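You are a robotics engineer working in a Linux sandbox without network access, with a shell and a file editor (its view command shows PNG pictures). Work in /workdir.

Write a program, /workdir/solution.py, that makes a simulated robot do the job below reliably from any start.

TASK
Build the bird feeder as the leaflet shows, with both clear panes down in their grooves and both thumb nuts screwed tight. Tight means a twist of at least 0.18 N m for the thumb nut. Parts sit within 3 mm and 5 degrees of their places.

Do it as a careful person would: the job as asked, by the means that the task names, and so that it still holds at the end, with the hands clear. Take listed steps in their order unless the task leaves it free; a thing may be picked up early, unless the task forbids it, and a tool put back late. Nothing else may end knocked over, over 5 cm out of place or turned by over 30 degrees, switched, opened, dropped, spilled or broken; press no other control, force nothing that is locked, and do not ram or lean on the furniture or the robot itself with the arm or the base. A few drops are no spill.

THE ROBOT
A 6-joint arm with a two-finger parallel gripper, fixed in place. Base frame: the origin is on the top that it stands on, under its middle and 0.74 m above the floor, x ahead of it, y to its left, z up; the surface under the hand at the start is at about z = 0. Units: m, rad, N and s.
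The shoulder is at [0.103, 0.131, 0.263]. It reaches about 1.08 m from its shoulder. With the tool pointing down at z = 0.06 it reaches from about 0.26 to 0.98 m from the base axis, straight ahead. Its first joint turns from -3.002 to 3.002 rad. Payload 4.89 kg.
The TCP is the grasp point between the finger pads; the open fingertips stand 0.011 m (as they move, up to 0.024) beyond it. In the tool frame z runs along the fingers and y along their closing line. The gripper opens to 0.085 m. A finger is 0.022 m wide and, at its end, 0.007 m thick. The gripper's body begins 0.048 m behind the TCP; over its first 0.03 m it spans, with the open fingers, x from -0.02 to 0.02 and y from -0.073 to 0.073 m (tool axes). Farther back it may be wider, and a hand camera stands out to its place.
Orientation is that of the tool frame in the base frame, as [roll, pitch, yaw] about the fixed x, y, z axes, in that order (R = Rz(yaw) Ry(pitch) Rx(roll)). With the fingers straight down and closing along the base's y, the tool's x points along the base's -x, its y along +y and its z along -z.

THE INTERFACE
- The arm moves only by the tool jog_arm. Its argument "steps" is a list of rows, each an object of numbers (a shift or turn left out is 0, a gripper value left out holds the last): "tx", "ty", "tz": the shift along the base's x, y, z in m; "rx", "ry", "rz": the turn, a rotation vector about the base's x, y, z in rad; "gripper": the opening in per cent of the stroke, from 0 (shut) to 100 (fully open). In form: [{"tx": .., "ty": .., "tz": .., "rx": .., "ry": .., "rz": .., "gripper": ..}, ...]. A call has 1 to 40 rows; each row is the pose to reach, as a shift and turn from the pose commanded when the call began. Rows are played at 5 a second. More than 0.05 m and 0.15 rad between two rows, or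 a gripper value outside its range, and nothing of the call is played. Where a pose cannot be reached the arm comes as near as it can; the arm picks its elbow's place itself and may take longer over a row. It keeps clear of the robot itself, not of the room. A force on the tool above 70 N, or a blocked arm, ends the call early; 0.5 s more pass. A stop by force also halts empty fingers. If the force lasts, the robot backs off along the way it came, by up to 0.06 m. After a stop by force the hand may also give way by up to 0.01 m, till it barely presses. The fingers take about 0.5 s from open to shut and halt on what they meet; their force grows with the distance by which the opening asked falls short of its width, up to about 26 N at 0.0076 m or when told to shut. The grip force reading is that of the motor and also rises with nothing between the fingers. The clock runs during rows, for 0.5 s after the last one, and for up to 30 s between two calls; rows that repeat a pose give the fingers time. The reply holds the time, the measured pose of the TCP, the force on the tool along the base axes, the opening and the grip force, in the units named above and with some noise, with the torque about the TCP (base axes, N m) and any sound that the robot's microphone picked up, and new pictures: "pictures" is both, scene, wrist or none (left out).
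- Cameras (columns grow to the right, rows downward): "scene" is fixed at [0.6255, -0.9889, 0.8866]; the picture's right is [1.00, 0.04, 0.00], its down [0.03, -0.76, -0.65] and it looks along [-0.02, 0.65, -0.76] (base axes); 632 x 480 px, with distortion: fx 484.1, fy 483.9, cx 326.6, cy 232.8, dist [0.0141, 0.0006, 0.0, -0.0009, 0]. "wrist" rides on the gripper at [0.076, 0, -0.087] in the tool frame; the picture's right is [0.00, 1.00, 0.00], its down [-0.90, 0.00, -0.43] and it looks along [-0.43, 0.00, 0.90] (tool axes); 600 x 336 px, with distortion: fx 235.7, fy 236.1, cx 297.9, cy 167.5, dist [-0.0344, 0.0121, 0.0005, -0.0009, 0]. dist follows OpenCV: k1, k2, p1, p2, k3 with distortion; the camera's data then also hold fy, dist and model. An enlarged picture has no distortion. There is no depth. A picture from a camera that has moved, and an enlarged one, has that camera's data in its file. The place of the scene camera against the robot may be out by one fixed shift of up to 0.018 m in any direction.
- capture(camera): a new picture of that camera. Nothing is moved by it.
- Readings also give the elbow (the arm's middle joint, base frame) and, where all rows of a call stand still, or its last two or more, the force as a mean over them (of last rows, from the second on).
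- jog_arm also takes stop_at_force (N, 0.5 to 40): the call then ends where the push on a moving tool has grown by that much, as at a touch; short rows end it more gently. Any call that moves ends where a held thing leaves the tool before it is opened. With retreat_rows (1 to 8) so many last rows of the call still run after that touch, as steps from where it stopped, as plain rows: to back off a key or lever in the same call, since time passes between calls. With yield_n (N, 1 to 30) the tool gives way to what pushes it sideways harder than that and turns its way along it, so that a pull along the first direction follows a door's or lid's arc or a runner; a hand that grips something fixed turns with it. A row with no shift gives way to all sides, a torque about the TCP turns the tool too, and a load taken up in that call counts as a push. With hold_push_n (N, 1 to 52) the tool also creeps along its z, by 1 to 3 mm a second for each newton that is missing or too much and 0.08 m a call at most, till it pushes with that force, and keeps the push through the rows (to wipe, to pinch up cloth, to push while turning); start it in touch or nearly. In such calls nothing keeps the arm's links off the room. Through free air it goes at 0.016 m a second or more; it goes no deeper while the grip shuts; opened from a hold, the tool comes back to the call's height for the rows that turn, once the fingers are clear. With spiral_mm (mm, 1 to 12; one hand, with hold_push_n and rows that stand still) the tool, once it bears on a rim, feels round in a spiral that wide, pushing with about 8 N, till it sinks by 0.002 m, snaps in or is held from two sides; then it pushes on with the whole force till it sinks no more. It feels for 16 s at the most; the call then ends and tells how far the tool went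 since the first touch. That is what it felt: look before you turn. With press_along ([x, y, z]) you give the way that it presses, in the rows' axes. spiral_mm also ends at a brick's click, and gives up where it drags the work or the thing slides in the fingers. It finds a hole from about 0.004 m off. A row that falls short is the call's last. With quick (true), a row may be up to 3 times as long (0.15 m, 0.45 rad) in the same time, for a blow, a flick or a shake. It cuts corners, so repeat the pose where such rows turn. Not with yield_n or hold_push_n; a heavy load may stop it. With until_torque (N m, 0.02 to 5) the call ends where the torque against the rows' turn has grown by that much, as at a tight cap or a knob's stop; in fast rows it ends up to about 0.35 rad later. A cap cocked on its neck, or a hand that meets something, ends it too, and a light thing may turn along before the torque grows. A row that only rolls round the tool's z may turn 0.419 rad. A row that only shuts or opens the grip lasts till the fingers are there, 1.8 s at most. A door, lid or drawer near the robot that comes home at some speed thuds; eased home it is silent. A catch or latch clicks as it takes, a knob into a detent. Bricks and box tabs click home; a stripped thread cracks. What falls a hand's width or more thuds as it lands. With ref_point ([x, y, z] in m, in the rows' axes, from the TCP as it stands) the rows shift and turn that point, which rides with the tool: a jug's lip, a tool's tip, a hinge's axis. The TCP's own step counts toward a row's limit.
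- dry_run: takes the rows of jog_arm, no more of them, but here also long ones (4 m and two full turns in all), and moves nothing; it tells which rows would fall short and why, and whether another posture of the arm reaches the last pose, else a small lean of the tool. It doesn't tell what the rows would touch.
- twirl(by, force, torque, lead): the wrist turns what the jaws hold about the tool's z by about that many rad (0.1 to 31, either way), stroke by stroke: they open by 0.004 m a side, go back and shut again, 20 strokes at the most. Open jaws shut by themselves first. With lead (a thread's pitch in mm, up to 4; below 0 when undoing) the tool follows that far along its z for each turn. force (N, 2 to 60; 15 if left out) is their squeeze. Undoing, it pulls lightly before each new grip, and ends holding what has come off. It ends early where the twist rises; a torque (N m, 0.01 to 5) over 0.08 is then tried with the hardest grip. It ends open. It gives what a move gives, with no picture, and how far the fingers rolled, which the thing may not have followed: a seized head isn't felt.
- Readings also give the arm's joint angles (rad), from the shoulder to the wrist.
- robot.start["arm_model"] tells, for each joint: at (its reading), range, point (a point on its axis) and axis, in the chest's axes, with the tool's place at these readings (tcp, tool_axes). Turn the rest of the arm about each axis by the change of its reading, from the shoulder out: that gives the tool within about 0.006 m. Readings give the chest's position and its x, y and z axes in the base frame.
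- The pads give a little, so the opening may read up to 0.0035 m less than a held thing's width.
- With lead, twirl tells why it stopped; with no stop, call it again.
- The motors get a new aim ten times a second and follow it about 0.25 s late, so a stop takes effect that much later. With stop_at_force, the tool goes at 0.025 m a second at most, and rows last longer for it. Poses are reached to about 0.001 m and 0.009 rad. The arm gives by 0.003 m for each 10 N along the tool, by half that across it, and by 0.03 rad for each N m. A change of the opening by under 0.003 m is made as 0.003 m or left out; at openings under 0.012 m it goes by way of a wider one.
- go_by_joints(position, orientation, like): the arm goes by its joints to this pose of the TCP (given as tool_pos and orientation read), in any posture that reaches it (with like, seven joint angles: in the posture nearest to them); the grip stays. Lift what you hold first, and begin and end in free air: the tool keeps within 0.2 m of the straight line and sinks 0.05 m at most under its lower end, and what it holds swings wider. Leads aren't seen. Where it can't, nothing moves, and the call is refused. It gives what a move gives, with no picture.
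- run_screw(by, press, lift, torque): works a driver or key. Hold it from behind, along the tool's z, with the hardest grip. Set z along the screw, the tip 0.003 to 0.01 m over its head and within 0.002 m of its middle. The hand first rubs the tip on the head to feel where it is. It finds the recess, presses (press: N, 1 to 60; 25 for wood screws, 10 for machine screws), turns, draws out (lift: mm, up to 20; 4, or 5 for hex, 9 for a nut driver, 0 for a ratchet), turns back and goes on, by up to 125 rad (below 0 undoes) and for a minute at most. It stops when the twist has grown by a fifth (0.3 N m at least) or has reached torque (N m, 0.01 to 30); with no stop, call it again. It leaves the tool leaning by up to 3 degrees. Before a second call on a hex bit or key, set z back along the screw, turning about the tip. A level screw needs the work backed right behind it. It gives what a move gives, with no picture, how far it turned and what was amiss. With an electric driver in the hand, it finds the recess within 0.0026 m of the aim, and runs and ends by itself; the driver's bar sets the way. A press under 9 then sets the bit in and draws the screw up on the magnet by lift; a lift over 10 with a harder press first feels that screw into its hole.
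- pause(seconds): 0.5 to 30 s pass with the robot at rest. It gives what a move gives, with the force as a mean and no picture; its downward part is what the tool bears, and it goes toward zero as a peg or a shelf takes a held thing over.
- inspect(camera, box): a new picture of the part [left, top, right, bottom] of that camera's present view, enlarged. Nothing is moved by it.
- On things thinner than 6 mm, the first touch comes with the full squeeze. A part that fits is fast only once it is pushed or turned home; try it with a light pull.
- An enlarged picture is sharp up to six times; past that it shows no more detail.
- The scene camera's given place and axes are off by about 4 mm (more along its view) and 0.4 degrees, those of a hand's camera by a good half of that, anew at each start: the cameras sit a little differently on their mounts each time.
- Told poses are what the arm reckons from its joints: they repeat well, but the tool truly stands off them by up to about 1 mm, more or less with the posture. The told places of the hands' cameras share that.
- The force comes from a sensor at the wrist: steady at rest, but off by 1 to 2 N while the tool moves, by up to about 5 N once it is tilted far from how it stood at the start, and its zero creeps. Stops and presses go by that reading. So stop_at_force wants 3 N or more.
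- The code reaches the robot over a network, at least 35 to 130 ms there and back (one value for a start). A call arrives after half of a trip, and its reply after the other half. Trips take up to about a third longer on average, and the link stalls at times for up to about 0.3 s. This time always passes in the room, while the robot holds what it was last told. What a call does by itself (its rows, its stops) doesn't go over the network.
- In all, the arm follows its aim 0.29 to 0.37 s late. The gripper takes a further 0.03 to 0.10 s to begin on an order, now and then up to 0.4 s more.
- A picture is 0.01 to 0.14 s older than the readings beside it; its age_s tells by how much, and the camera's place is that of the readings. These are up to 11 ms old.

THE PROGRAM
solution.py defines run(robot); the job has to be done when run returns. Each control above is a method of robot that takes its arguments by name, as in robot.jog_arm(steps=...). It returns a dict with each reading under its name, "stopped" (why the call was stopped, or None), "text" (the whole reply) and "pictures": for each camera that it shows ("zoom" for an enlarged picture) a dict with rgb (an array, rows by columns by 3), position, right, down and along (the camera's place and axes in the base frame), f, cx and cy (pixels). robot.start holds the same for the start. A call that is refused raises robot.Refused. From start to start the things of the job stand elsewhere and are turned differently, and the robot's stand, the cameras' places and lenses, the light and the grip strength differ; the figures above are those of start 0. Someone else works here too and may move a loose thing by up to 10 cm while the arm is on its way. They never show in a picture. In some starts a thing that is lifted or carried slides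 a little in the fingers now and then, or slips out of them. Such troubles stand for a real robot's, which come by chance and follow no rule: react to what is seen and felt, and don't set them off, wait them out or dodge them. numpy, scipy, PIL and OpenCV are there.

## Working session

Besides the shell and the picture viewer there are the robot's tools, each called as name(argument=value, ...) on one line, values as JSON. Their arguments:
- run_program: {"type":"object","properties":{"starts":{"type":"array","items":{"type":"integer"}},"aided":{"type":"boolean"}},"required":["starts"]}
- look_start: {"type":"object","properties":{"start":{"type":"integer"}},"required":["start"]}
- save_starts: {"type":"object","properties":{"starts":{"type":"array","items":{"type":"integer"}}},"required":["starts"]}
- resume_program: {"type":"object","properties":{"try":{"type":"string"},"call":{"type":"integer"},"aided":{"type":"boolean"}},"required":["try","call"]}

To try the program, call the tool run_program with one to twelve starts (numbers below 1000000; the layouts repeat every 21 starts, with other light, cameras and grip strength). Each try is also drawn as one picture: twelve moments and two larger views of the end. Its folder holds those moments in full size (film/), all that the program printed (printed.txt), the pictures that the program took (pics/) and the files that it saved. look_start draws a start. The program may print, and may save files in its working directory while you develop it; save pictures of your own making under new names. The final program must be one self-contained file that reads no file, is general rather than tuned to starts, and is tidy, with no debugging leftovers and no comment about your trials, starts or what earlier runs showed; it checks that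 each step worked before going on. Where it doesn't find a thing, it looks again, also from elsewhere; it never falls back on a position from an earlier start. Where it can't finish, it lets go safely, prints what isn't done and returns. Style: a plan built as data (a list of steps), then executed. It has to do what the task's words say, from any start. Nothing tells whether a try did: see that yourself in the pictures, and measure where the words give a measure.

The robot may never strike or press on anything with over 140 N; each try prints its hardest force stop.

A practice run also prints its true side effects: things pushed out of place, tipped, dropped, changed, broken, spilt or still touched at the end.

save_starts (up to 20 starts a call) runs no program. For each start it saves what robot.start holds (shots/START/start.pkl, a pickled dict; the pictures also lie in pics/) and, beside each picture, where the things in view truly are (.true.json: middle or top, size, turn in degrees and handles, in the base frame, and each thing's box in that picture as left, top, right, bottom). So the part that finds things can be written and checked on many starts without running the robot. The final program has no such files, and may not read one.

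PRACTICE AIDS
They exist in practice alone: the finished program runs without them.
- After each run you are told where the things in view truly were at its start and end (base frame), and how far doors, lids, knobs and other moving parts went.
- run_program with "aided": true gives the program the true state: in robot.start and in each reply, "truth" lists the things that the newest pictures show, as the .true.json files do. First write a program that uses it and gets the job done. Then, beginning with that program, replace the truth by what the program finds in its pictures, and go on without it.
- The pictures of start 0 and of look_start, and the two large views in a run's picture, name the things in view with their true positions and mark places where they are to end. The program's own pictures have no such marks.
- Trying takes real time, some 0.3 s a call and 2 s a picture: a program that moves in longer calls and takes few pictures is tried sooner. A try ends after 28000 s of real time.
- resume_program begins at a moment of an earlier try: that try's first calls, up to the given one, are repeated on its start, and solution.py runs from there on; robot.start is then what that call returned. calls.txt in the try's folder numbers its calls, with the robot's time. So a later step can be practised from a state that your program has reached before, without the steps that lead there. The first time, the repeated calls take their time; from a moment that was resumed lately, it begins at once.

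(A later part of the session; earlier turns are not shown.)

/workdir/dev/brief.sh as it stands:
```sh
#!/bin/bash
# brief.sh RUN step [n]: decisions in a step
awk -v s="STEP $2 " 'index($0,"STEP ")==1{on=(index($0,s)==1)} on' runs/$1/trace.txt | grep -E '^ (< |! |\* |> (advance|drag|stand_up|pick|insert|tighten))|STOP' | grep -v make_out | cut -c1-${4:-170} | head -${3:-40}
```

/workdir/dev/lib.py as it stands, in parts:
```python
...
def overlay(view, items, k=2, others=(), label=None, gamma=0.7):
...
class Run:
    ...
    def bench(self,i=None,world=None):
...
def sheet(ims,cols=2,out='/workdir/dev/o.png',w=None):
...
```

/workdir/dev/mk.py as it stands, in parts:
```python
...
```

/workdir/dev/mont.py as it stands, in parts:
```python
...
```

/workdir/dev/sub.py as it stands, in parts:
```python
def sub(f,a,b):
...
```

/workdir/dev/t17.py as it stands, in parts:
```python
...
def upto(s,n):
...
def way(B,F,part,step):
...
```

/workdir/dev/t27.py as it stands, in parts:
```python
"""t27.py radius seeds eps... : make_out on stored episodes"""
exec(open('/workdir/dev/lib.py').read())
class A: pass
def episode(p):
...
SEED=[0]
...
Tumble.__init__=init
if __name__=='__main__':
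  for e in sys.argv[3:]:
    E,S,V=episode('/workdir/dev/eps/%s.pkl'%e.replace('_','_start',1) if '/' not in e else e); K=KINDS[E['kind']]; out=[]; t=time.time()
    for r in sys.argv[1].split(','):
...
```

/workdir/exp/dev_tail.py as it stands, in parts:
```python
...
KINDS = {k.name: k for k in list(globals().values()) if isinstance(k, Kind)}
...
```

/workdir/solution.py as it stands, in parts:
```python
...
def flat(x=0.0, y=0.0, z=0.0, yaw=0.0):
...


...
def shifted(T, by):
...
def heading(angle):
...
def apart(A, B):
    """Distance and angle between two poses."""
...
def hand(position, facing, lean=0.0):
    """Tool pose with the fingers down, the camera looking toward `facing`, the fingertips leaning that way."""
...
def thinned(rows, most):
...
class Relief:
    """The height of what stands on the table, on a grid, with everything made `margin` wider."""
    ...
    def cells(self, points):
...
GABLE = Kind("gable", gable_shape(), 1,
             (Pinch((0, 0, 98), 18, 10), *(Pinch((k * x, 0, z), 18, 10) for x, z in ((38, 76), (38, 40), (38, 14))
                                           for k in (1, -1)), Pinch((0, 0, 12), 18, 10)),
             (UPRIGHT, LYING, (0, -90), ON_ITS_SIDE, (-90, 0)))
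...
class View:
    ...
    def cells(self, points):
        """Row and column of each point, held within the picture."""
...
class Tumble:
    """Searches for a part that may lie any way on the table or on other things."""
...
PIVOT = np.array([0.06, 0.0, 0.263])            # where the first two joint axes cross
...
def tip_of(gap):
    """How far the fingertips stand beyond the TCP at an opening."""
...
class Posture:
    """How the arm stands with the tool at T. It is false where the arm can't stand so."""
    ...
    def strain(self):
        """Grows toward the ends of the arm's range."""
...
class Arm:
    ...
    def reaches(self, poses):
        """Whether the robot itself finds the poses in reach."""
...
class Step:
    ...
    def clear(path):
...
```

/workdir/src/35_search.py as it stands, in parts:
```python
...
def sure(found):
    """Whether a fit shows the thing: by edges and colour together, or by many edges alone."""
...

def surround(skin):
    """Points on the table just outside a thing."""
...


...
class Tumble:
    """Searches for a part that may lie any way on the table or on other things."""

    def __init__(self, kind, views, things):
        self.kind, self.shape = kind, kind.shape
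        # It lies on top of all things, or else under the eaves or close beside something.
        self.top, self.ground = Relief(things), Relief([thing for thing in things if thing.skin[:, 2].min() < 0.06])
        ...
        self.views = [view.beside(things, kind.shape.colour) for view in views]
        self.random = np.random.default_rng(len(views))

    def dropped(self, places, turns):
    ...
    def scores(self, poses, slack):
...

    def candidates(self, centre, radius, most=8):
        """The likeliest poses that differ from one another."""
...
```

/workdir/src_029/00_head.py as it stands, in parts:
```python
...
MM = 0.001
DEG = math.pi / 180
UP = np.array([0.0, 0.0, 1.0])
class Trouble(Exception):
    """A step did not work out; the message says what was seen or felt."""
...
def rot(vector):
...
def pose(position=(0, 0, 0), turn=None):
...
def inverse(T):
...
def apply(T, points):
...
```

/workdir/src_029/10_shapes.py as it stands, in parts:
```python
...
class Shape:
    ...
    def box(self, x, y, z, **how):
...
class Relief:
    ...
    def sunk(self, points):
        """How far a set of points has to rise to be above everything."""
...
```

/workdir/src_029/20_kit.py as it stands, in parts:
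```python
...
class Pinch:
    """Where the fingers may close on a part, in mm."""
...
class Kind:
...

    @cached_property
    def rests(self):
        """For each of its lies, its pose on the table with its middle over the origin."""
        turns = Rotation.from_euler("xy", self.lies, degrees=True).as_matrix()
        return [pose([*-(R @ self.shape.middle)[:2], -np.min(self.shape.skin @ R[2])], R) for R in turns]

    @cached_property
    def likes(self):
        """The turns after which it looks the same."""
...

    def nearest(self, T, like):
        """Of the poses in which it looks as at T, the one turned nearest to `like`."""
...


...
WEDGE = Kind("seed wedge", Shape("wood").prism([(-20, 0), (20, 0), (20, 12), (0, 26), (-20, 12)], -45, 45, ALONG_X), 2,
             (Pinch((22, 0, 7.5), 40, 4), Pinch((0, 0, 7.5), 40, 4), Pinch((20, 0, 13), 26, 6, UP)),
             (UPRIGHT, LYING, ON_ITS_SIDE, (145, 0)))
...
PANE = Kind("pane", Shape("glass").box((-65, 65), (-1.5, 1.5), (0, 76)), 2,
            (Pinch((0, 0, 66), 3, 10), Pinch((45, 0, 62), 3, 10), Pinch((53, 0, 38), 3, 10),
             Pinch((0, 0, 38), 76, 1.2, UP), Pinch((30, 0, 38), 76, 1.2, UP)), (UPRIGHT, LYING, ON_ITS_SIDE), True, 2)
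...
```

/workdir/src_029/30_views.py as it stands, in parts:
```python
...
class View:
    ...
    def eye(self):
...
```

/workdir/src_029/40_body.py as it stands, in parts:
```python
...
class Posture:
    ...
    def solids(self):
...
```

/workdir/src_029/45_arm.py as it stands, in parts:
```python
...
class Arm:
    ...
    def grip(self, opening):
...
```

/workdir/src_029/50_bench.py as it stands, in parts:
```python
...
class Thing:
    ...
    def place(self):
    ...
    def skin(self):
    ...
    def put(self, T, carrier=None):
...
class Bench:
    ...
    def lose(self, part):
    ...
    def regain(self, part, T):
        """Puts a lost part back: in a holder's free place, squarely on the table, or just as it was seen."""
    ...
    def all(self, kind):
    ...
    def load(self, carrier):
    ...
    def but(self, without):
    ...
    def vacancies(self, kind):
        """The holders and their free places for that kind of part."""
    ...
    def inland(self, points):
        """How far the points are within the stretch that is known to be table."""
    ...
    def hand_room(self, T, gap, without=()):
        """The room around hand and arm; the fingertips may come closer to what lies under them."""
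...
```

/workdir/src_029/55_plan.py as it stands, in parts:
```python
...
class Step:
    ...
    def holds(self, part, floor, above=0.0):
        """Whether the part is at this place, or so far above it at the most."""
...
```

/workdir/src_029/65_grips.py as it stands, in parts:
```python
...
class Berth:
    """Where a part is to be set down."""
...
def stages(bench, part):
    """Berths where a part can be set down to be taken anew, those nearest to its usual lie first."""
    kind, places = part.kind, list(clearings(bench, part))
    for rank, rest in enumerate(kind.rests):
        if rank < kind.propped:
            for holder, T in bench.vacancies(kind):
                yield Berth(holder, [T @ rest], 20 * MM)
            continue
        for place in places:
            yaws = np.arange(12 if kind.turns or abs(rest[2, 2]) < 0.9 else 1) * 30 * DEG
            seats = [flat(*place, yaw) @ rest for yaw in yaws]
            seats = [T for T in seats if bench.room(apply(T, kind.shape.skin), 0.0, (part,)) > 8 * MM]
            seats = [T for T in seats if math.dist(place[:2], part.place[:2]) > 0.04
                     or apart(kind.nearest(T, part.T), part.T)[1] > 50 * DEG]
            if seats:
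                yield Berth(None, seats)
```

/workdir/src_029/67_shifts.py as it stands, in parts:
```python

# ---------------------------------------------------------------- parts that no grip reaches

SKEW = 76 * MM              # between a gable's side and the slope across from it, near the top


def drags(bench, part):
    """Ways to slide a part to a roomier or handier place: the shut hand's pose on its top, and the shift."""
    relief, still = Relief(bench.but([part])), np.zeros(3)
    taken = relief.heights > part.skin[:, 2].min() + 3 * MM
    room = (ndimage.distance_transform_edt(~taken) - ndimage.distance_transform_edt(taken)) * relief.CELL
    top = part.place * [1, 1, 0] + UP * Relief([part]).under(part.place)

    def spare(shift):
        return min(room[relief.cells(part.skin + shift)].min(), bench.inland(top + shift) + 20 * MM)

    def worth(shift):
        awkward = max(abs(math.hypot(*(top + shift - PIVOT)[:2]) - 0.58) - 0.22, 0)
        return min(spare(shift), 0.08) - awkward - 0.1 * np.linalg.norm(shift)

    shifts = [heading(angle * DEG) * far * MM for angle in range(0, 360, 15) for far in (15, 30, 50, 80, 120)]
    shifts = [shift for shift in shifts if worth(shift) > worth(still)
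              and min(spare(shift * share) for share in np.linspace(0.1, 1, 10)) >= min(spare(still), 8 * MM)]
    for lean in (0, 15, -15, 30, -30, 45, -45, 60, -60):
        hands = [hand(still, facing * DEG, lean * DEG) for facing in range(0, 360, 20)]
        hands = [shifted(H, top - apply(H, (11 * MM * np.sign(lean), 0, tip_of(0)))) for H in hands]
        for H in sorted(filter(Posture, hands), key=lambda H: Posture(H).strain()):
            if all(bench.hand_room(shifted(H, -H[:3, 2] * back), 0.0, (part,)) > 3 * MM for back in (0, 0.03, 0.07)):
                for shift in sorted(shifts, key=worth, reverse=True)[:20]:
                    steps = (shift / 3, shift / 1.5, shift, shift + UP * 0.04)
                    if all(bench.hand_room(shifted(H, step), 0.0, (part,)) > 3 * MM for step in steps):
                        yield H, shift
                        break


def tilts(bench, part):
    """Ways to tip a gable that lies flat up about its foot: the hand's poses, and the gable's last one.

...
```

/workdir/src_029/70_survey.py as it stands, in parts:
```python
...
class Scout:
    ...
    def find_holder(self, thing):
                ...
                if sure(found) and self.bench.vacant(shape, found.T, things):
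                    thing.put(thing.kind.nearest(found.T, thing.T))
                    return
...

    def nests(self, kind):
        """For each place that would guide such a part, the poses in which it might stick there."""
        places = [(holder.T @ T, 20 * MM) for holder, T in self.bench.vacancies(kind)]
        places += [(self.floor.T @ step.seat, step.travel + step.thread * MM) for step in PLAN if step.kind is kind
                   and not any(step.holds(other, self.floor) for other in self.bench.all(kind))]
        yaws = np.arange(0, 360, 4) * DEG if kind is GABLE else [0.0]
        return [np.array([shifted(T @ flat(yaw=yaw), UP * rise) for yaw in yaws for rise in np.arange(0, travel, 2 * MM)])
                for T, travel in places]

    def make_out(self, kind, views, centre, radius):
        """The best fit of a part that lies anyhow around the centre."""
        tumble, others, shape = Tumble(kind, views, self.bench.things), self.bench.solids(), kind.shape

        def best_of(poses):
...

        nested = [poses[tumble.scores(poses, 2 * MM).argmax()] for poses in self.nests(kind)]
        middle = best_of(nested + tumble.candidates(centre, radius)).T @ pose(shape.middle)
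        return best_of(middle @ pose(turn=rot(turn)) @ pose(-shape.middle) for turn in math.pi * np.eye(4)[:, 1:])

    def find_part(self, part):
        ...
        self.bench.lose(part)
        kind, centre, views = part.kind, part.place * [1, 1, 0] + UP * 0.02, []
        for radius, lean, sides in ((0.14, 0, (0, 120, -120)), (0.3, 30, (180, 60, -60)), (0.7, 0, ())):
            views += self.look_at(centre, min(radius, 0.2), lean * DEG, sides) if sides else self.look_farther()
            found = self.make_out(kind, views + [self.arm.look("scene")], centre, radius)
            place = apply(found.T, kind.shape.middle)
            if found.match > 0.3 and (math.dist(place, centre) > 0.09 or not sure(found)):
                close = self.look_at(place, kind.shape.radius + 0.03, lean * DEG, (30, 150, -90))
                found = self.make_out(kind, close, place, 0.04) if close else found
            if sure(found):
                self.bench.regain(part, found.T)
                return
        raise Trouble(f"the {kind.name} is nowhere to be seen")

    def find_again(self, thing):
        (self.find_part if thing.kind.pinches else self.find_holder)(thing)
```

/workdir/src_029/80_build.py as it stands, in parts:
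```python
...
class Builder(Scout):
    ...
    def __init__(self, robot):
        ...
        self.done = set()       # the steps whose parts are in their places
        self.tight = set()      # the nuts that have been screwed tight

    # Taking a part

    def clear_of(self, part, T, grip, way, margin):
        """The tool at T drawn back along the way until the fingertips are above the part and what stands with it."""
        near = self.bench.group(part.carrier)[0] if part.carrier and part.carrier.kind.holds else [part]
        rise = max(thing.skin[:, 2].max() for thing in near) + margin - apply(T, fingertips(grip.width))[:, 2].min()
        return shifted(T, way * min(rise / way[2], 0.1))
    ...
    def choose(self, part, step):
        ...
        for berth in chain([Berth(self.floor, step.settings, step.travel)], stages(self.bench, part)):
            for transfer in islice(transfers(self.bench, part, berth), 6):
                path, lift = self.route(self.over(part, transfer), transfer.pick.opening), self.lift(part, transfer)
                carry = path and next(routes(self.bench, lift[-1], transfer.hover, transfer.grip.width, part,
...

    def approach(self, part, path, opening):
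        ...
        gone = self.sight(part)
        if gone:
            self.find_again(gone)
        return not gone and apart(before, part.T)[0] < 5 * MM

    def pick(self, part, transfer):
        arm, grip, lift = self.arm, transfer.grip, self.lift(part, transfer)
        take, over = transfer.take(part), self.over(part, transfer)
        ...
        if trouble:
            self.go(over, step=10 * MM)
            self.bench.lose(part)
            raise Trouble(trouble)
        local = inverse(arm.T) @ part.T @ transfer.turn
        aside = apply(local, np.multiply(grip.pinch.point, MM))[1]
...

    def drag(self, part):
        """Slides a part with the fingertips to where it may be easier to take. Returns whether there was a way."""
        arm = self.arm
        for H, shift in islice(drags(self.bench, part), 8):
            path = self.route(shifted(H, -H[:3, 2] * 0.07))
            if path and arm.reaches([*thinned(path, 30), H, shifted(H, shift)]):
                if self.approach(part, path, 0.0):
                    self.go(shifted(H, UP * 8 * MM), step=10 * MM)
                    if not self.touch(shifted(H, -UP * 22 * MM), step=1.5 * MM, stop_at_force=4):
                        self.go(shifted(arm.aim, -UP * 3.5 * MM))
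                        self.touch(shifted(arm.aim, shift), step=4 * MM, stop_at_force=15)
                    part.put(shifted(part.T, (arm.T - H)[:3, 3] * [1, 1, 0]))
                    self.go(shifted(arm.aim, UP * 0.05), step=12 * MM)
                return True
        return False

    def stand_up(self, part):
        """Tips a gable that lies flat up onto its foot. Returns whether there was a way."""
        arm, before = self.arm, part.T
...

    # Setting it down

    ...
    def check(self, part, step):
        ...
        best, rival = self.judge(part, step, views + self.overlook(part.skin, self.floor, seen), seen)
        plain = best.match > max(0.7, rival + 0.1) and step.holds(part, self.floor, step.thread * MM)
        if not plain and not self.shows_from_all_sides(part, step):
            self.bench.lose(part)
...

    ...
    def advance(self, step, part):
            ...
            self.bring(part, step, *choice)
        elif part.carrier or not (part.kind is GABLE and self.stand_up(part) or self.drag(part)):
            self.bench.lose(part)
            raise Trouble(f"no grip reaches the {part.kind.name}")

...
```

```bash
cd /workdir; python3 - <<'E'
exec(open('/workdir/dev/sub.py').read())
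sub('70_survey.py','''        nested = [poses[tumble.scores(poses, 2 * MM).argmax()] for poses in self.nests(kind)]
        middle = best_of(nested + tumble.candidates(centre, radius)).T @ pose(shape.middle)
        return best_of(middle @ pose(turn=rot(turn)) @ pose(-shape.middle) for turn in math.pi * np.eye(4)[:, 1:])
''','''        nested = [poses[tumble.scores(poses, 2 * MM).argmax()] for poses in self.nests(kind)]
        best = best_of(nested + tumble.candidates(centre, radius / 2.5) + tumble.candidates(centre, radius))
        return best_of(best.T @ kind.lookalikes)
''')
sub('20_kit.py','''    def nearest(self, T, like):''','''    @cached_property
    def lookalikes(self):
        """The turns after which it fills about the same box."""
        size, middle = np.ptp(self.shape.skin, axis=0), pose(self.shape.middle)
        return np.array([middle @ pose(turn=R) @ inverse(middle) for R in Rotation.create_group("O").as_matrix()
                         if np.allclose(abs(R) @ size, size, rtol=0.15)])

    def nearest(self, T, like):''')
sub('35_search.py','def candidates(self, centre, radius, most=8):','def candidates(self, centre, radius, most=6):')
E
(python3 dev/t27.py 0.14 6 029_66_157 029_68_52 029_74_244 029_71_199 & python3 dev/t27.py 0.14 6 025_53_306 026_53_139 029_74_112 029_72_228; wait)
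```

```text
029_66_157 gable *0.37/10 0.75/2 *0.35/9 *0.55/266 0.86/1 0.86/1 | 84s
025_53_306 suet peg *0.57/20 *0.70/8 *0.69/8 *0.69/8 *0.71/7 0.81/1 | 87s
026_53_139 pane 0.59/0 0.59/0 0.59/0 0.59/0 0.59/0 0.59/0 | 76s
029_68_52 water dish *0.44/8 *0.43/7 *0.44/10 0.42/5 0.41/5 *0.44/7 | 92s
029_74_244 pane *0.77/10 0.63/2 0.63/2 *0.68/8 *0.77/10 *0.72/10 | 76s
029_74_112 gable 0.90/1 0.90/1 0.90/1 0.90/1 0.90/1 0.90/1 | 90s
029_72_228 gable *0.62/20 *0.63/20 *0.62/20 *0.62/21 *0.61/18 *0.63/21 | 86s
029_71_199 suet roll 0.84/1 0.84/1 0.84/1 0.84/1 0.84/1 0.84/1 | 104s
```

```bash
cd /workdir; diff -r src_029 src
```

```text
diff -r src_029/20_kit.py src/20_kit.py
120a121,127
>     @cached_property
>     def lookalikes(self):
>         """The turns after which it fills about the same box."""
>         size, middle = np.ptp(self.shape.skin, axis=0), pose(self.shape.middle)
>         return np.array([middle @ pose(turn=R) @ inverse(middle) for R in Rotation.create_group("O").as_matrix()
>                          if np.allclose(abs(R) @ size, size, rtol=0.15)])
> 
diff -r src_029/35_search.py src/35_search.py
112c112
<         """Poses with the part's middle over the places, set down on the nearer of the two levels."""
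---
>         """Poses with the part's middle at the places, but not above what is under it nor sunk into the ground."""
116,117c116
<         high, low = self.top.sunk(skin), self.ground.sunk(skin)
<         poses[:, 2, 3] += np.where(abs(high) < abs(low), high, low)
---
>         poses[:, 2, 3] += np.clip(0, self.ground.sunk(skin), self.top.sunk(skin))
160c159
<     def candidates(self, centre, radius, most=8):
---
>     def candidates(self, centre, radius, most=6):
diff -r src_029/70_survey.py src/70_survey.py
288,289c288,289
<         middle = best_of(nested + tumble.candidates(centre, radius)).T @ pose(shape.middle)
<         return best_of(middle @ pose(turn=rot(turn)) @ pose(-shape.middle) for turn in math.pi * np.eye(4)[:, 1:])
---
>         best = best_of(nested + tumble.candidates(centre, radius / 2.5) + tumble.candidates(centre, radius))
>         return best_of(best.T @ kind.lookalikes)
```

```bash
cd /workdir; python3 - <<'E'
exec(open('/workdir/dev/sub.py').read())
sub('35_search.py','''middle at the places, but not above what is under it nor sunk into the ground."""''','''middle over the places, set down on the nearer of the two levels."""''')
sub('35_search.py','''        poses[:, 2, 3] += np.clip(0, self.ground.sunk(skin), self.top.sunk(skin))
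''','''        high, low = self.top.sunk(skin), self.ground.sunk(skin)
        poses[:, 2, 3] += np.where(abs(high) < abs(low), high, low)
''')
sub('35_search.py','''    """Searches for a part that may lie any way on the table or on other things."""

''','''    """Searches for a part that may lie any way on the table or on other things."""
    random = np.random.default_rng(0)

''')
sub('35_search.py','''        self.random = np.random.default_rng(len(views))
''','')
sub('70_survey.py','''        kind, centre, views = part.kind, part.place * [1, 1, 0] + UP * 0.02, []
''','''        kind, centre, views, fits = part.kind, part.place * [1, 1, 0] + UP * 0.02, [], []
''')
sub('70_survey.py','''            if found.match > 0.3 and (math.dist(place, centre) > 0.09 or not sure(found)):
                close = self.look_at(place, kind.shape.radius + 0.03, lean * DEG, (30, 150, -90))
                found = self.make_out(kind, close, place, 0.04) if close else found
            if sure(found):
                self.bench.regain(part, found.T)
                return
        raise Trouble(f"the {kind.name} is nowhere to be seen")
''','''            if found.match > 0.3 and (math.dist(place, centre) > 0.09 or not plain(found)):
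                close = self.look_at(place, kind.shape.radius + 0.03, lean * DEG, (30, 150, -90))
                found = self.make_out(kind, close, place, 0.05) if close else found
            fits += [found] * sure(found)
            if plain(found):
                break
        if not fits:
            raise Trouble(f"the {kind.name} is nowhere to be seen")
        self.bench.regain(part, max(fits, key=lambda found: found.match).T)
''')
sub('35_search.py','''def surround(skin):''','''def plain(found):
    """Whether a fit leaves no need to look farther."""
    return sure(found) and found.match > 0.58


def surround(skin):''')
sub('80_build.py','''        plain = best.match > max(0.7, rival + 0.1) and step.holds(part, self.floor, step.thread * MM)
        if not plain and''','''        evident = best.match > max(0.7, rival + 0.1) and step.holds(part, self.floor, step.thread * MM)
        if not evident and''')
E
cat dev/sub.py; sed -n '/def sure/,/def surround/p' src/35_search.py; (python3 dev/t27.py 0.14 6 029_66_157  029_74_244  & python3 dev/t27.py 0.14 6 025_53_306  029_72_228; wait)
```

```text
def sub(f,a,b):
    f='/workdir/src/'+f; s=open(f).read(); assert s.count(a)==1,(f,a[:60],s.count(a)); open(f,'w').write(s.replace(a,b))
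def sure(found):
    """Whether a fit shows the thing: by edges and colour together, or by many edges alone."""
    return found.count > 70 and (found.match > 0.42 and found.score > 1.1
                                 or found.match > 0.5 + 4 / math.sqrt(found.count))


def plain(found):
    """Whether a fit leaves no need to look farther."""
    return sure(found) and found.match > 0.58


def surround(skin):
029_66_157 gable *0.33/7 0.86/1 0.75/2 0.49/3 *0.55/280 0.86/1 | 89s
025_53_306 suet peg 0.81/1 0.82/1 *0.82/6 0.82/1 *0.55/21 *0.81/6 | 91s
029_74_244 pane 0.63/2 *0.77/10 0.63/2 0.54/5 0.63/2 0.63/2 | 79s
029_72_228 gable *0.62/21 *0.62/21 *0.63/21 *0.58/20 0.93/0 *0.62/20 | 90s
```

```bash
cd /workdir; dev/brief.sh 029_start67 11 24; python3 - <<'E'
exec(open('/workdir/dev/lib.py').read())
import re
t=open('/workdir/runs/029_start67/trace.txt').read()
i=t.index('< sight gone gable stand'); print(t[i-700:i+30])
E
```

```text
 > advance pane pane c391
 < choose cost 1.7 pinch (0, 0, 66) lean 7 open 19 berth feeder floor
 > pick pane  
 * dev drop
 ! advance: the pane left the fingers
 > advance pane pane c404
 < found [474.2 -89.6  30.9] [-66.9, -101.71, 119.53] 
 > advance pane pane c428
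 < choose cost 7.1 pinch (0, 0, 38) lean 18 open 85 berth gable stand
 > pick pane  
 > insert  
   #444 jog_arm n=19 stop_a=6 d=[  0.    0.  -31.5] t=748 at [323.8 -80.7  81.9] F=[-0.3  1.4  0.1] tq=[-0.13, -0.08, 0.15] gap=75.9 g=38 STOP stopped in row 19 (touch)
 > advance pane pane c446
 < choose cost 9.5 pinch (0, 0, 38) lean 67 open 85 berth table
 < sight gone gable stand
 < found [347.1 -61.    0. ] [0.0, 0.0, 129.83] 
 > advance pane pane c456
 < choose cost 9.5 pinch (0, 0, 38) lean 67 open 85 berth table
 < sight gone gable stand
 < found [346.9 -60.5   0. ] [-0.0, 0.0, 129.96] 
 > advance pane pane c465
 < choose cost 9.5 pinch (0, 0, 38) lean 67 open 85 berth table
 < sight gone gable stand
 < found [349.7 -64.9   0. ] [-0.0, -0.0, 130.12] 
] t=749 at [323.8 -80.6  81.9] F=[-0.7  1.7 -0.4] tq=[-0.14, -0.11, 0.16] gap=85.1 g=0 
   #446 jog_arm n=9  d=[ 0.   0.  92.4] t=752 at [323.  -80.2 174.3] F=[-1.2  1.6 -1.1] tq=[-0.18, -0.1, 0.17] gap=85.1 g=0 
 > advance pane pane c446
 > choose pane pane 
   (cpu 9 s)
 < choose cost 9.5 pinch (0, 0, 38) lean 67 open 85 berth table
   #449 jog_arm n=38  d=[ 3.5  2.  35.7] t=770 at [327.8 -78.5 209.6] F=[-0.1  0.6 -1.1] tq=[-0.04, 0.0, 0.02] gap=85.1 g=0 
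   #450 jog_arm n=17  d=[  1.1   0.9 -43. ] t=774 at [328.3 -78.2 167.1] F=[-0.5  2.3 -0.3] tq=[-0.08, -0.07, 0.25] gap=85.1 g=0 
 > sight pane 
   #451 pic 179 wrist 
   #452 pic 180 wrist zoom
   sure? 0.39+0.95 at [356.9 -61.4  -0. ]
 < sight gone gable stand
 > fi
```

```bash
cd /workdir; python3 - <<'E'
exec(open('/workdir/dev/sub.py').read())
sub('70_survey.py','''        best = best_of(nested + tumble.candidates(centre, radius / 2.5) + tumble.candidates(centre, radius))
        return best_of(best.T @ kind.lookalikes)
''','''        best = best_of(nested + tumble.candidates(centre, radius))
        for again in range(4):
            if best.match < 0.78:
                around = apply(best.T, shape.middle) if again % 2 else centre
                best = best_of([best.T] + tumble.candidates(around, 0.05))
        return best_of(best.T @ kind.lookalikes)
''')
E
(python3 dev/t27.py 0.14 6 029_66_157  029_74_244  & python3 dev/t27.py 0.14 6 025_53_306  029_72_228; wait)
```

```text
025_53_306 suet peg 0.81/1 *0.81/6 0.81/1 0.81/1 0.80/4 0.81/1 | 74s
029_66_157 gable 0.86/1 0.86/1 0.75/2 0.86/1 0.75/2 0.50/4 | 178s
029_72_228 gable *0.62/21 *0.62/21 0.95/1 *0.63/20 *0.62/21 *0.63/20 | 190s
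029_74_244 pane *0.77/10 *0.77/10 *0.77/10 *0.77/10 0.62/0 *0.77/10 | 186s
```

```bash
cd /workdir; cat > dev/t28.py <<'E'
exec(open('/workdir/dev/t27.py').read().split("if __name__")[0])
E,S,V=episode('/workdir/dev/eps/%s.pkl'%sys.argv[1].replace('_','_start',1)); K=KINDS[E['kind']]; SEED[0]=int(sys.argv[2])
f=S.make_out(K,V,E['centre'],.14); print(f.match,f.colour,f.count,apply(f.T,K.shape.middle),E['truth'])
sheet([overlay(v,[(K.shape,f.T)],1,S.bench.solids()) for v in V[:6]],3,w=450)
E
python3 dev/t28.py 029_72_228 0
```

```text
0.6243134827003156 0.9835861618525858 1379 [ 0.62 -0.15  0.03] {'name': 'gable', 'centre': [0.625, -0.153, 0.009], 'size': [0.018, 0.1, 0.11], 'yaw': -128.0, 'tilt': 90, 'foot_top_z': [0.0, 0.018]}
```

View /workdir/dev/o.png

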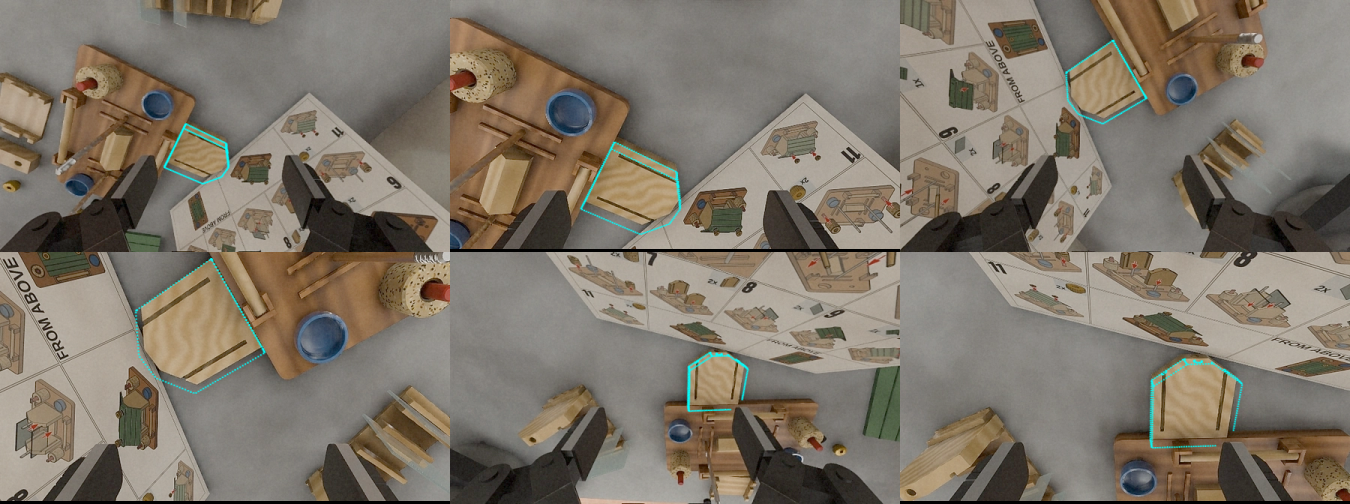

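```bash
cd /workdir; python3 - <<'E'
exec(open('/workdir/dev/sub.py').read())
sub('35_search.py','''        high, low = self.top.sunk(skin), self.ground.sunk(skin)
        poses[:, 2, 3] += np.where(abs(high) < abs(low), high, low)
''','''        rises = np.array([self.top.sunk(skin), self.ground.sunk(skin), -skin[..., 2].min(1)])
        poses[:, 2, 3] += np.choose(abs(rises).argmin(0), rises)
''')
sub('35_search.py','set down on the nearer of the two levels.','set down on the nearest of the levels.')
sub('35_search.py','# It lies on top of all things, or else under the eaves or close beside something.','# It lies on top of all things, or under the eaves, or on the bare table close beside something.')
E
ls dev/eps/*.pkl > /tmp/eps.txt; (python3 dev/t27.py 0.14 1 $(sed -n '1~2p' /tmp/eps.txt | sed 's#^#/workdir/#') > /tmp/e1.txt &  python3 dev/t27.py 0.14 1 $(sed -n '2~2p' /tmp/eps.txt | sed 's#^#/workdir/#') > /tmp/e2.txt; wait); cat /tmp/e1.txt /tmp/e2.txt | wc -l; cat /tmp/e1.txt /tmp/e2.txt | grep -E '\*| 0\.[0-6]'
```

```text
Still running in the background as job /tmp/bash_jobs.1000/b457b8c0d4de (pid 5764).
```

```bash
cd /workdir; cat /tmp/e1.txt /tmp/e2.txt | wc -l; grep -n 'UPRIGHT,.*=' src/20_kit.py; grep -n 'vacancies' src/*.py
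```

```text
91
138:UPRIGHT, LYING, ON_ITS_SIDE, UPSIDE_DOWN = (0, 0), (0, 90), (90, 0), (180, 0)
src/50_bench.py:67:        nests = [holder for holder, U in self.vacancies(kind) if math.dist(apply(holder.T @ U, kind.shape.middle),
src/50_bench.py:101:    def vacancies(self, kind):
src/65_grips.py:155:            for holder, T in bench.vacancies(kind):
src/70_survey.py:270:        places = [(holder.T @ T, 20 * MM) for holder, T in self.bench.vacancies(kind)]
```

```bash
cat /tmp/bash_jobs.1000/b457b8c0d4de/stdout /tmp/bash_jobs.1000/b457b8c0d4de/stderr
```

```text
102
026_start42_147.pkl pane *0.82/15 | 9s
029_start65_143.pkl pane 0.67/2 | 32s
029_start74_244.pkl pane *0.68/12 | 32s
025_start53_258.pkl thumb nut 0.68/1 | 39s
026_start53_139.pkl pane 0.59/0 | 28s
029_start67_217.pkl pane 0.65/1 | 32s
029_start68_52.pkl water dish *0.44/7 | 37s
```

```bash
cd /workdir; python3 - <<'E'
exec(open('/workdir/dev/sub.py').read())
# own slot counts as free
sub('50_bench.py','''    def vacancies(self, kind):
        """The holders and their free places for that kind of part."""
        return [(holder, T) for holder in self.things for part, T in holder.kind.holds if part is kind
                and all(math.dist(apply(holder.T @ T, kind.shape.middle)[:2], other.place[:2]) > 15 * MM
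                        for other in self.load(holder))]
''','''    def vacancies(self, part):
        """The holders and their places for such a part that no other part takes up."""
        return [(holder, T) for holder in self.things for kind, T in holder.kind.holds if kind is part.kind
                and all(math.dist(apply(holder.T @ T, kind.shape.middle)[:2], other.place[:2]) > 15 * MM
                        for other in self.load(holder) if other is not part)]
''')
sub('50_bench.py','''        nests = [holder for holder, U in self.vacancies(kind) if math.dist(apply(holder.T @ U, kind.shape.middle),
                                                                           middle[:3, 3]) < 8 * MM]
''','''        nests = [holder for holder, U in self.vacancies(part)
                 if math.dist(apply(holder.T @ U, kind.shape.middle), middle[:3, 3]) < 8 * MM]
''')
sub('65_grips.py','''    kind, places = part.kind, list(clearings(bench, part))
    for rank, rest in enumerate(kind.rests):
        if rank < kind.propped:
            for holder, T in bench.vacancies(kind):
                yield Berth(holder, [T @ rest], 20 * MM)
            continue
''','''    kind, places = part.kind, list(clearings(bench, part))

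    def new(T):
        return (math.dist(apply(T, kind.shape.middle)[:2], part.place[:2]) > 0.03
                or apart(kind.nearest(T, part.T), part.T)[1] > 50 * DEG)

    for rank, rest in enumerate(kind.rests):
        if rank < kind.propped:
            yield from (Berth(holder, [T @ rest], 20 * MM) for holder, T in bench.vacancies(part)
                        if new(holder.T @ T @ rest))
            continue
''')
sub('65_grips.py','''            seats = [T for T in seats if bench.room(apply(T, kind.shape.skin), 0.0, (part,)) > 8 * MM]
            seats = [T for T in seats if math.dist(place[:2], part.place[:2]) > 0.04
                     or apart(kind.nearest(T, part.T), part.T)[1] > 50 * DEG]
''','''            seats = [T for T in seats if new(T) and bench.room(apply(T, kind.shape.skin), 0.0, (part,)) > 8 * MM]
''')
sub('70_survey.py','''    def nests(self, kind):
        """For each place that would guide such a part, the poses in which it might stick there."""
        places = [(holder.T @ T, 20 * MM) for holder, T in self.bench.vacancies(kind)]
''','''    def nests(self, part):
        """For each place that would guide the part, the poses in which it might stick there."""
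        kind, places = part.kind, [(holder.T @ T, 20 * MM) for holder, T in self.bench.vacancies(part)]
''')
sub('70_survey.py','''        return [np.array([shifted(T @ flat(yaw=yaw), UP * rise) for yaw in yaws for rise in np.arange(0, travel, 2 * MM)])
                for T, travel in places]
''','''        return [np.array([shifted(T @ flat(yaw=yaw), UP * z) for yaw in yaws for z in np.arange(0, travel, 2 * MM)])
                for T, travel in places]
''')
sub('70_survey.py','''    def make_out(self, kind, views, centre, radius):
        """The best fit of a part that lies anyhow around the centre."""
        tumble, others, shape = Tumble(kind, views, self.bench.things), self.bench.solids(), kind.shape
''','''    def make_out(self, part, views, centre, radius):
        """The best fit of a part that lies anyhow around the centre."""
        tumble, others, shape = Tumble(part.kind, views, self.bench.things), self.bench.solids(), part.kind.shape
''')
sub('70_survey.py','for poses in self.nests(kind)]','for poses in self.nests(part)]')
sub('70_survey.py','best.T @ kind.lookalikes','best.T @ part.kind.lookalikes')
sub('70_survey.py','self.make_out(kind, views + [','self.make_out(part, views + [')
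sub('70_survey.py','self.make_out(kind, close,','self.make_out(part, close,')
sub('70_survey.py','''    def find_again(self, thing):
        (self.find_part if thing.kind.pinches else self.find_holder)(thing)
''','''    def has_moved(self, thing):
        """Searches for a thing anew, and tells whether it really is elsewhere."""
        before = thing.T
        (self.find_part if thing.kind.pinches else self.find_holder)(thing)
        thing.put(thing.kind.nearest(thing.T, before), thing.carrier)
        distance, angle = apart(before, thing.T)
        return distance > 5 * MM or angle > 5 * DEG
''')
sub('70_survey.py','thing.put(thing.kind.nearest(found.T, thing.T))','thing.put(found.T)')
sub('80_build.py','''        if gone:
            self.find_again(gone)
        return not gone and apart(before, part.T)[0] < 5 * MM
''','''        if gone:
            if self.has_moved(gone) or gone is part.carrier and self.has_moved(part):
                return False
            self.travel(path[-1], opening)
        return apart(before, part.T)[0] < 5 * MM
''')
# memory of what has been tried
sub('80_build.py','''        self.tight = set()      # the nuts that have been screwed tight

    # Taking a part
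''','''        self.tight = set()      # the nuts that have been screwed tight
        self.tried = []         # poses of the grips that have missed and of the drags that have been made

    # Taking a part

    def untried(self, T):
        return all(distance > 10 * MM or angle > 25 * DEG for distance, angle in (apart(T, U) for U in self.tried))
''')
sub('80_build.py','''            for transfer in islice(transfers(self.bench, part, berth), 6):
''','''            for transfer in islice((t for t in transfers(self.bench, part, berth) if self.untried(t.take(part))), 6):
''')
sub('80_build.py','''            self.go(over, step=10 * MM)
            self.bench.lose(part)
''','''            self.go(over, step=10 * MM)
            self.bench.lose(part)
            self.tried.append(take)
''')
s=open('/workdir/src/80_build.py').read()
i,j=s.index('    def drag(self, part):'),s.index('    # Setting it down')
s=s[:i]+'''    def drag(self, part):
        """Slides a part with the fingertips to where it may be easier to take. Returns whether there was a way."""
        arm = self.arm
        for H, shift in islice(drags(self.bench, part, self.untried), 8):
            path = self.route(shifted(H, -H[:3, 2] * 0.07))
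            if path and arm.reaches([*thinned(path, 30), H, shifted(H, shift)]):
                if self.approach(part, path, 0.0):
                    self.tried.append(toward(part.place, shift))
                    self.go(shifted(H, UP * 8 * MM), step=10 * MM)
                    if not self.touch(shifted(H, -UP * 22 * MM), step=1.5 * MM, stop_at_force=4):
                        self.go(shifted(arm.aim, -UP * 3.5 * MM))
                        self.touch(shifted(arm.aim, shift), step=4 * MM, stop_at_force=15)
                    part.put(shifted(part.T, (arm.T - H)[:3, 3] * [1, 1, 0]))
                    self.go(shifted(arm.aim, UP * 0.05), step=12 * MM)
                return True
        return False

'''+s[j:]
open('/workdir/src/80_build.py','w').write(s)
sub('80_build.py','''        elif part.carrier or not (part.kind is GABLE and self.stand_up(part) or self.drag(part)):
            self.bench.lose(part)
''','''        elif part.carrier or not self.drag(part):
            self.bench.lose(part)
            self.tried.clear()
''')
open('/workdir/src/67_shifts.py','w').write('''

# ---------------------------------------------------------------- parts that no grip reaches

def toward(place, shift):
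    return flat(*place, math.atan2(shift[1], shift[0]))


def drags(bench, part, untried):
    """Ways to slide a part to a roomier or handier place: the shut hand's pose on its top, and the shift."""
    relief, still, skin = Relief(bench.but([part])), np.zeros(3), part.skin
    taken = relief.heights > skin[:, 2].min() + 3 * MM
    room = (ndimage.distance_transform_edt(~taken) - ndimage.distance_transform_edt(taken)) * relief.CELL
    top = skin[skin[:, 2] > skin[:, 2].max() - 2 * MM].mean(0)

    def spare(shift):
        return min(room[relief.cells(skin + shift)].min(), bench.inland(part.place + shift) + 20 * MM)

    def worth(shift):
        awkward = max(abs(math.hypot(*(part.place + shift - PIVOT)[:2]) - 0.58) - 0.22, 0)
        return min(spare(shift), 0.08) - awkward - 0.1 * np.linalg.norm(shift)

    shifts = [heading(angle * DEG) * far * MM for angle in range(0, 360, 15) for far in (15, 30, 50, 80, 120)]
    shifts = [shift for shift in shifts if worth(shift) > worth(still) and untried(toward(part.place, shift))
              and min(spare(shift * share) for share in np.linspace(0.1, 1, 10)) >= min(spare(still), 8 * MM)]
    for lean in (0, 15, -15, 30, -30, 45, -45, 60, -60):
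        hands = [hand(still, facing * DEG, lean * DEG) for facing in range(0, 360, 20)]
        hands = [shifted(H, top - apply(H, (11 * MM * np.sign(lean), 0, tip_of(0)))) for H in hands]
        for H in sorted(filter(Posture, hands), key=lambda H: Posture(H).strain()):
            if all(bench.hand_room(shifted(H, -H[:3, 2] * back), 0.0, (part,)) > 3 * MM for back in (0, 0.03, 0.07)):
                for shift in sorted(shifts, key=worth, reverse=True)[:20]:
                    steps = (shift / 3, shift / 1.5, shift, shift + UP * 0.04)
                    if all(bench.hand_room(shifted(H, step), 0.0, (part,)) > 3 * MM for step in steps):
                        yield H, shift
                        break
''')
E
sed -i 's/S.make_out(K,V/S.make_out(Thing(K,np.eye(4)),V/' dev/t27.py dev/t28.py; python3 dev/mk.py resume=029_start63:c65 upto=1; python3 -c "import ast;ast.parse(open('/workdir/solution.py').read())"
```

```text
resume at call 65
```

resume_program(try="029_start63", call=65, aided=true)

```text
start 63: the program ran to its end; ended at 193 s after 44 calls; force stops 0; side effects: none; picture: runs/035_start63/film.png
truly, at the start (base frame, m): feeder floor middle [0.557, -0.267, 0.085], turned -54.0 degrees; gable middle [0.384, 0.002, 0.061], turned -115.0 degrees; hopper pane middle [0.347, -0.079, 0.044], turned -25.0 degrees; perch middle [0.462, -0.499, 0.02], turned -38.0 degrees; suet peg middle [0.632, -0.506, 0.045], turned -65.0 degrees; suet roll middle [0.598, -0.653, 0.023], turned 9.0 degrees; water dish middle [0.291, -0.147, 0.017], turned -50.0 degrees; sealing washer middle [0.356, -0.333, 0.005], turned 8.0 degrees; gable middle [0.408, 0.053, 0.061], turned -115.0 degrees; hopper pane middle [0.364, -0.043, 0.044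], turned -25.0 degrees; perch middle [0.49, -0.465, 0.02], turned -38.0 degrees; suet peg middle [0.676, -0.485, 0.045], turned -65.0 degrees; suet roll middle [0.664, -0.606, 0.023], turned 123.0 degrees; water dish middle [0.198, -0.281, 0.017], turned 56.0 degrees; sealing washer middle [0.48, -0.596, 0.005], turned -84.0 degrees; seed wedge middle [0.281, -0.256, 0.013], turned -50.0 degrees
truly, at the end (base frame, m): feeder floor middle [0.557, -0.267, 0.085], turned -54.0 degrees; gable middle [0.384, 0.002, 0.061], turned -115.0 degrees; hopper pane middle [0.347, -0.079, 0.044], turned -25.0 degrees; perch middle [0.462, -0.499, 0.02], turned -38.0 degrees; suet peg middle [0.632, -0.506, 0.045], turned -65.0 degrees; suet roll middle [0.598, -0.653, 0.023], turned 9.0 degrees; water dish middle [0.291, -0.147, 0.017], turned -50.0 degrees; sealing washer middle [0.35, -0.331, 0.005], turned 12.0 degrees; gable middle [0.408, 0.053, 0.061], turned -115.0 degrees; hopper pane middle [0.364, -0.043, 0.044], turned -25.0 degrees; perch middle [0.49, -0.465, 0.02], turned -38.0 degrees; suet peg middle [0.676, -0.485, 0.045], turned -65.0 degrees; suet roll middle [0.664, -0.606, 0.023], turned 123.0 degrees; water dish middle [0.198, -0.281, 0.017], turned 56.0 degrees; sealing washer middle [0.48, -0.596, 0.005], turned -84.0 degrees; seed wedge middle [0.423, -0.358, 0.011], turned -59.0 degrees
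FAILED TypeError("can't multiply sequence by non-int of type 'numpy.bool'")
```

```bash
cd /workdir; python3 - <<'E'
exec(open('/workdir/dev/sub.py').read())
sub('70_survey.py','''            fits += [found] * sure(found)
            if plain(found):
                break
        if not fits:
            raise Trouble(f"the {kind.name} is nowhere to be seen")
        self.bench.regain(part, max(fits, key=lambda found: found.match).T)
''','''            fits.append(found)
            if plain(found):
                break
        best = max(filter(sure, fits), key=lambda found: found.match, default=None)
        if not best:
            raise Trouble(f"the {kind.name} is nowhere to be seen")
        self.bench.regain(part, best.T)
''')
E
dev/brief.sh 035_start63 0 30; grep -A9 '> drag' runs/035_start63/trace.txt | grep jog | cut -c1-170; python3 dev/mk.py resume=029_start63:c65 upto=1
```

```text
 > advance seed wedge seed wedge c65
 > drag seed wedge 
   #73 jog_arm n=22 stop_a=4 d=[ -0.   0. -30.] t=134 at [ 409.3 -365.3   56.2] F=[ 0.2 -0.3 -0.4] tq=[0.04, 0.01, 0.01] gap=0.0 g=20 STOP stopped in row 9 (touch)
 > advance seed wedge seed wedge c76
 > drag seed wedge 
 < sight gone seed wedge
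   #68 jog_arm n=16  d=[-196.8 -142.7 -167.7] t=129 at [ 409.3 -365.4  127. ] F=[-0.3 -0.2  0.4] tq=[0.03, -0.07, 0.02] gap=0.0 g=20 
   #72 jog_arm n=8  d=[  0.   0. -62.] t=132 at [ 409.4 -365.6   65.1] F=[ 0.1 -0.1  0.2] tq=[0.02, 0.01, 0.01] gap=0.0 g=20 
   #73 jog_arm n=22 stop_a=4 d=[ -0.   0. -30.] t=134 at [ 409.3 -365.3   56.2] F=[ 0.2 -0.3 -0.4] tq=[0.04, 0.01, 0.01] gap=0.0 g=20 STOP stopped in row 9 (touch)
   #79 jog_arm n=9  d=[-0.3 -0.1 24.6] t=146 at [ 339.8 -405.6  127.5] F=[-0.2  0.  -0.1] tq=[-0.01, -0.05, 0.01] gap=0.0 g=19 
   #83 jog_arm n=8  d=[-44.9  51.  103.2] t=149 at [ 294.7 -354.6  230.9] F=[ 0.1 -0.6 -0.1] tq=[0.08, 0.01, 0.0] gap=85.3 g=0 
resume at call 65
```

resume_program(try="029_start63", call=65, aided=true)

```text
start 63: the program ran to its end; ended at 586 s after 275 calls; force stops 1, the hardest at 70 N; side effects: none; picture: runs/036_start63/film.png
truly, at the start (base frame, m): feeder floor middle [0.557, -0.267, 0.085], turned -54.0 degrees; gable middle [0.384, 0.002, 0.061], turned -115.0 degrees; hopper pane middle [0.347, -0.079, 0.044], turned -25.0 degrees; perch middle [0.462, -0.499, 0.02], turned -38.0 degrees; suet peg middle [0.632, -0.506, 0.045], turned -65.0 degrees; suet roll middle [0.598, -0.653, 0.023], turned 9.0 degrees; water dish middle [0.291, -0.147, 0.017], turned -50.0 degrees; sealing washer middle [0.356, -0.333, 0.005], turned 8.0 degrees; gable middle [0.408, 0.053, 0.061], turned -115.0 degrees; hopper pane middle [0.364, -0.043, 0.044], turned -25.0 degrees; perch middle [0.49, -0.465, 0.02], turned -38.0 degrees; suet peg middle [0.676, -0.485, 0.045], turned -65.0 degrees; suet roll middle [0.664, -0.606, 0.023], turned 123.0 degrees; water dish middle [0.198, -0.281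, 0.017], turned 56.0 degrees; sealing washer middle [0.48, -0.596, 0.005], turned -84.0 degrees; seed wedge middle [0.281, -0.256, 0.013], turned -50.0 degrees
truly, at the end (base frame, m): feeder floor middle [0.557, -0.267, 0.085], turned -54.0 degrees; gable middle [0.384, 0.002, 0.061], turned -115.0 degrees; hopper pane middle [0.347, -0.079, 0.044], turned -25.0 degrees; perch middle [0.462, -0.499, 0.02], turned -38.0 degrees; suet peg middle [0.632, -0.506, 0.045], turned -65.0 degrees; suet roll middle [0.598, -0.653, 0.023], turned 9.0 degrees; water dish middle [0.291, -0.147, 0.017], turned -50.0 degrees; sealing washer middle [0.35, -0.331, 0.005], turned 12.0 degrees; gable middle [0.408, 0.053, 0.061], turned -115.0 degrees; hopper pane middle [0.364, -0.043, 0.044], turned -25.0 degrees; perch middle [0.49, -0.465, 0.02], turned -38.0 degrees; suet peg middle [0.676, -0.485, 0.045], turned -65.0 degrees; suet roll middle [0.664, -0.606, 0.023], turned 123.0 degrees; water dish middle [0.198, -0.281, 0.017], turned 56.0 degrees; sealing washer middle [0.48, -0.596, 0.005], turned -84.0 degrees; seed wedge middle [0.416, -0.318, 0.011], turned -60.0 degrees
Trouble with the seed wedge: no grip reaches the seed wedge
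Trouble with the seed wedge: no grip reaches the seed wedge
Trouble with the seed wedge: no grip reaches the seed wedge
Trouble with the seed wedge: no grip reaches the seed wedge
Trouble with the seed wedge: no grip reaches the seed wedge
Trouble with the seed wedge: no grip reaches the seed wedge
Trouble with the seed wedge: no grip reaches the seed wedge
Trouble with the seed wedge: no grip reaches the seed wedge
Stopped: the seed wedge can't be put in its place
left [0] t=586
```

```bash
cd /workdir; python3 - <<'E'
exec(open('/workdir/dev/sub.py').read())
sub('20_kit.py','''Pinch((20, 0, 13), 26, 6, UP)),''','''Pinch((20, 0, 13), 26, 6, UP),
              *(Pinch((22, 0, 6), 41.5, 4, (0, 1, 0.18 * k)) for k in (1, -1))),''')
E
cat > dev/t29.py <<'E'
"""is there a transfer for every kind in every rest on a free table"""
exec(open('/workdir/dev/t17.py').read().split("if __name__")[0])
for n in map(int,sys.argv[1:]):
    B,F,part,step=upto(0,n); K=part.kind; places=list(clearings(B,part))
    rests=list(K.rests)
    for r,rest in enumerate(rests):
        if r<K.propped and K is PANE: continue
        out=[]
        for place,yaw in zip(places*2,(0,1,2,3.3,4.4,5.5)):
            part.put(flat(*place,yaw)@rest); t=way(B,F,part,step)
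            out.append('-' if not t else '%s%d/%.0f'%('F' if t.berth.carrier is F else 'H' if t.berth.carrier else 't',K.pinches.index(t.grip.pinch),t.cost))
        print(K.name,K.lies[r],out,flush=True)
E
(python3 dev/t29.py 0 3 5 7 & python3 dev/t29.py 9 11 14 16; wait)
```

```text
Traceback (most recent call last):
  File "/workdir/dev/t29.py", line 4, in <module>
    B,F,part,step=upto(0,n); K=part.kind; places=list(clearings(B,part))
                  ~~~~^^^^^
  File "<string>", line 4, in upto
  File "<string>", line 18, in world_bench
KeyError: 0
Traceback (most recent call last):
  File "/workdir/dev/t29.py", line 4, in <module>
    B,F,part,step=upto(0,n); K=part.kind; places=list(clearings(B,part))
                  ~~~~^^^^^
  File "<string>", line 4, in upto
  File "<string>", line 18, in world_bench
KeyError: 0
```

```bash
cd /workdir; sed -i 's/upto(0,n)/upto(1,n)/' dev/t29.py; python3 -c "
import pickle; print(list(pickle.load(open('dev/worlds.pkl','rb'))))"; (python3 dev/t29.py 0 3 5 7 & python3 dev/t29.py 9 11 14 16; wait)
```

```text
[1, 10, 11, 12, 2, 3, 4, 5, 6, 7, 8, 9, 13, 14, 15, 16, 17, 19]
gable (0, 0) ['F0/1', 'F0/1', 'F0/0', 'F0/1', 'F0/0', 'F0/0']
gable (0, 90) ['F0/5', 'F0/6', 'F0/5', 'F0/5', 'F0/5', 'F0/5']
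gable (0, -90) ['F0/6', 'F0/5', 'F0/11', 'F0/5', 't0/1', 'F0/5']
seed wedge (0, 0) ['F0/1', '-', 'F0/7', 'F0/2', '-', 'F0/2']
gable (90, 0) ['-', '-', '-', '-', '-', '-']
seed wedge (0, 90) ['t0/7', 't2/2', 't0/2', 't0/6', 't2/2', 't0/1']
gable (-90, 0) ['-', '-', '-', '-', '-', '-']
seed wedge (90, 0) ['t2/7', '-', 't2/11', 't2/7', '-', 't2/6']
seed wedge (145, 0) ['t3/12', 't3/12', 't3/12', 't3/13', '-', '-']
water dish (0, 0) ['F0/0', 'F0/0', 'F0/0', 'F0/0', 'F0/0', 'F0/0']
pane (90, 0) ['H3/10', 'H3/10', 'H3/10', 'H3/10', 'H3/10', 'H3/10']
washer (0, 0) ['F0/0', 'F0/0', 'F0/0', 'F0/0', 'F0/0', 'F0/0']
washer (0, 90) ['F0/6', 'F0/6', 'F0/6', 'F0/6', 'F0/7', 'F0/6']
thumb nut (0, 0) ['F0/0', 'F0/0', 'F0/0', 'F0/0', 'F0/0', 'F0/0']
thumb nut (0, 90) ['F0/5', 'F0/5', 'F0/5', 'F0/5', 'F0/5', 'F0/5']
water dish (0, 90) ['F0/5', 't0/3', 'F0/5', 'F0/5', 't0/4', 'F0/6']
thumb nut (180, 0) ['t1/8', 't1/8', 't1/8', 't1/8', 't1/8', 't1/8']
water dish (180, 0) ['t0/6', 't0/6', 't0/6', 't0/6', 't0/6', 't0/6']
suet peg (0, 0) ['F0/0', 'F0/0', 'F0/1', 'F0/0', 'F0/0', 'F0/1']
suet peg (0, 90) ['F0/7', 'F0/7', 'F1/12', 'F0/7', 'F0/7', 'F0/8']
suet roll (0, 0) ['F0/0', 'F0/0', 'F0/0', 'F0/0', 'F0/0', 'F0/0']
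suet roll (0, 90) ['F0/5', 'F0/5', 'F0/5', 'F0/5', 'F0/5', 'F0/5']
```

```bash
cd /workdir; python3 dev/mk.py resume=029_start63:c65 upto=1
```

```text
resume at call 65
```

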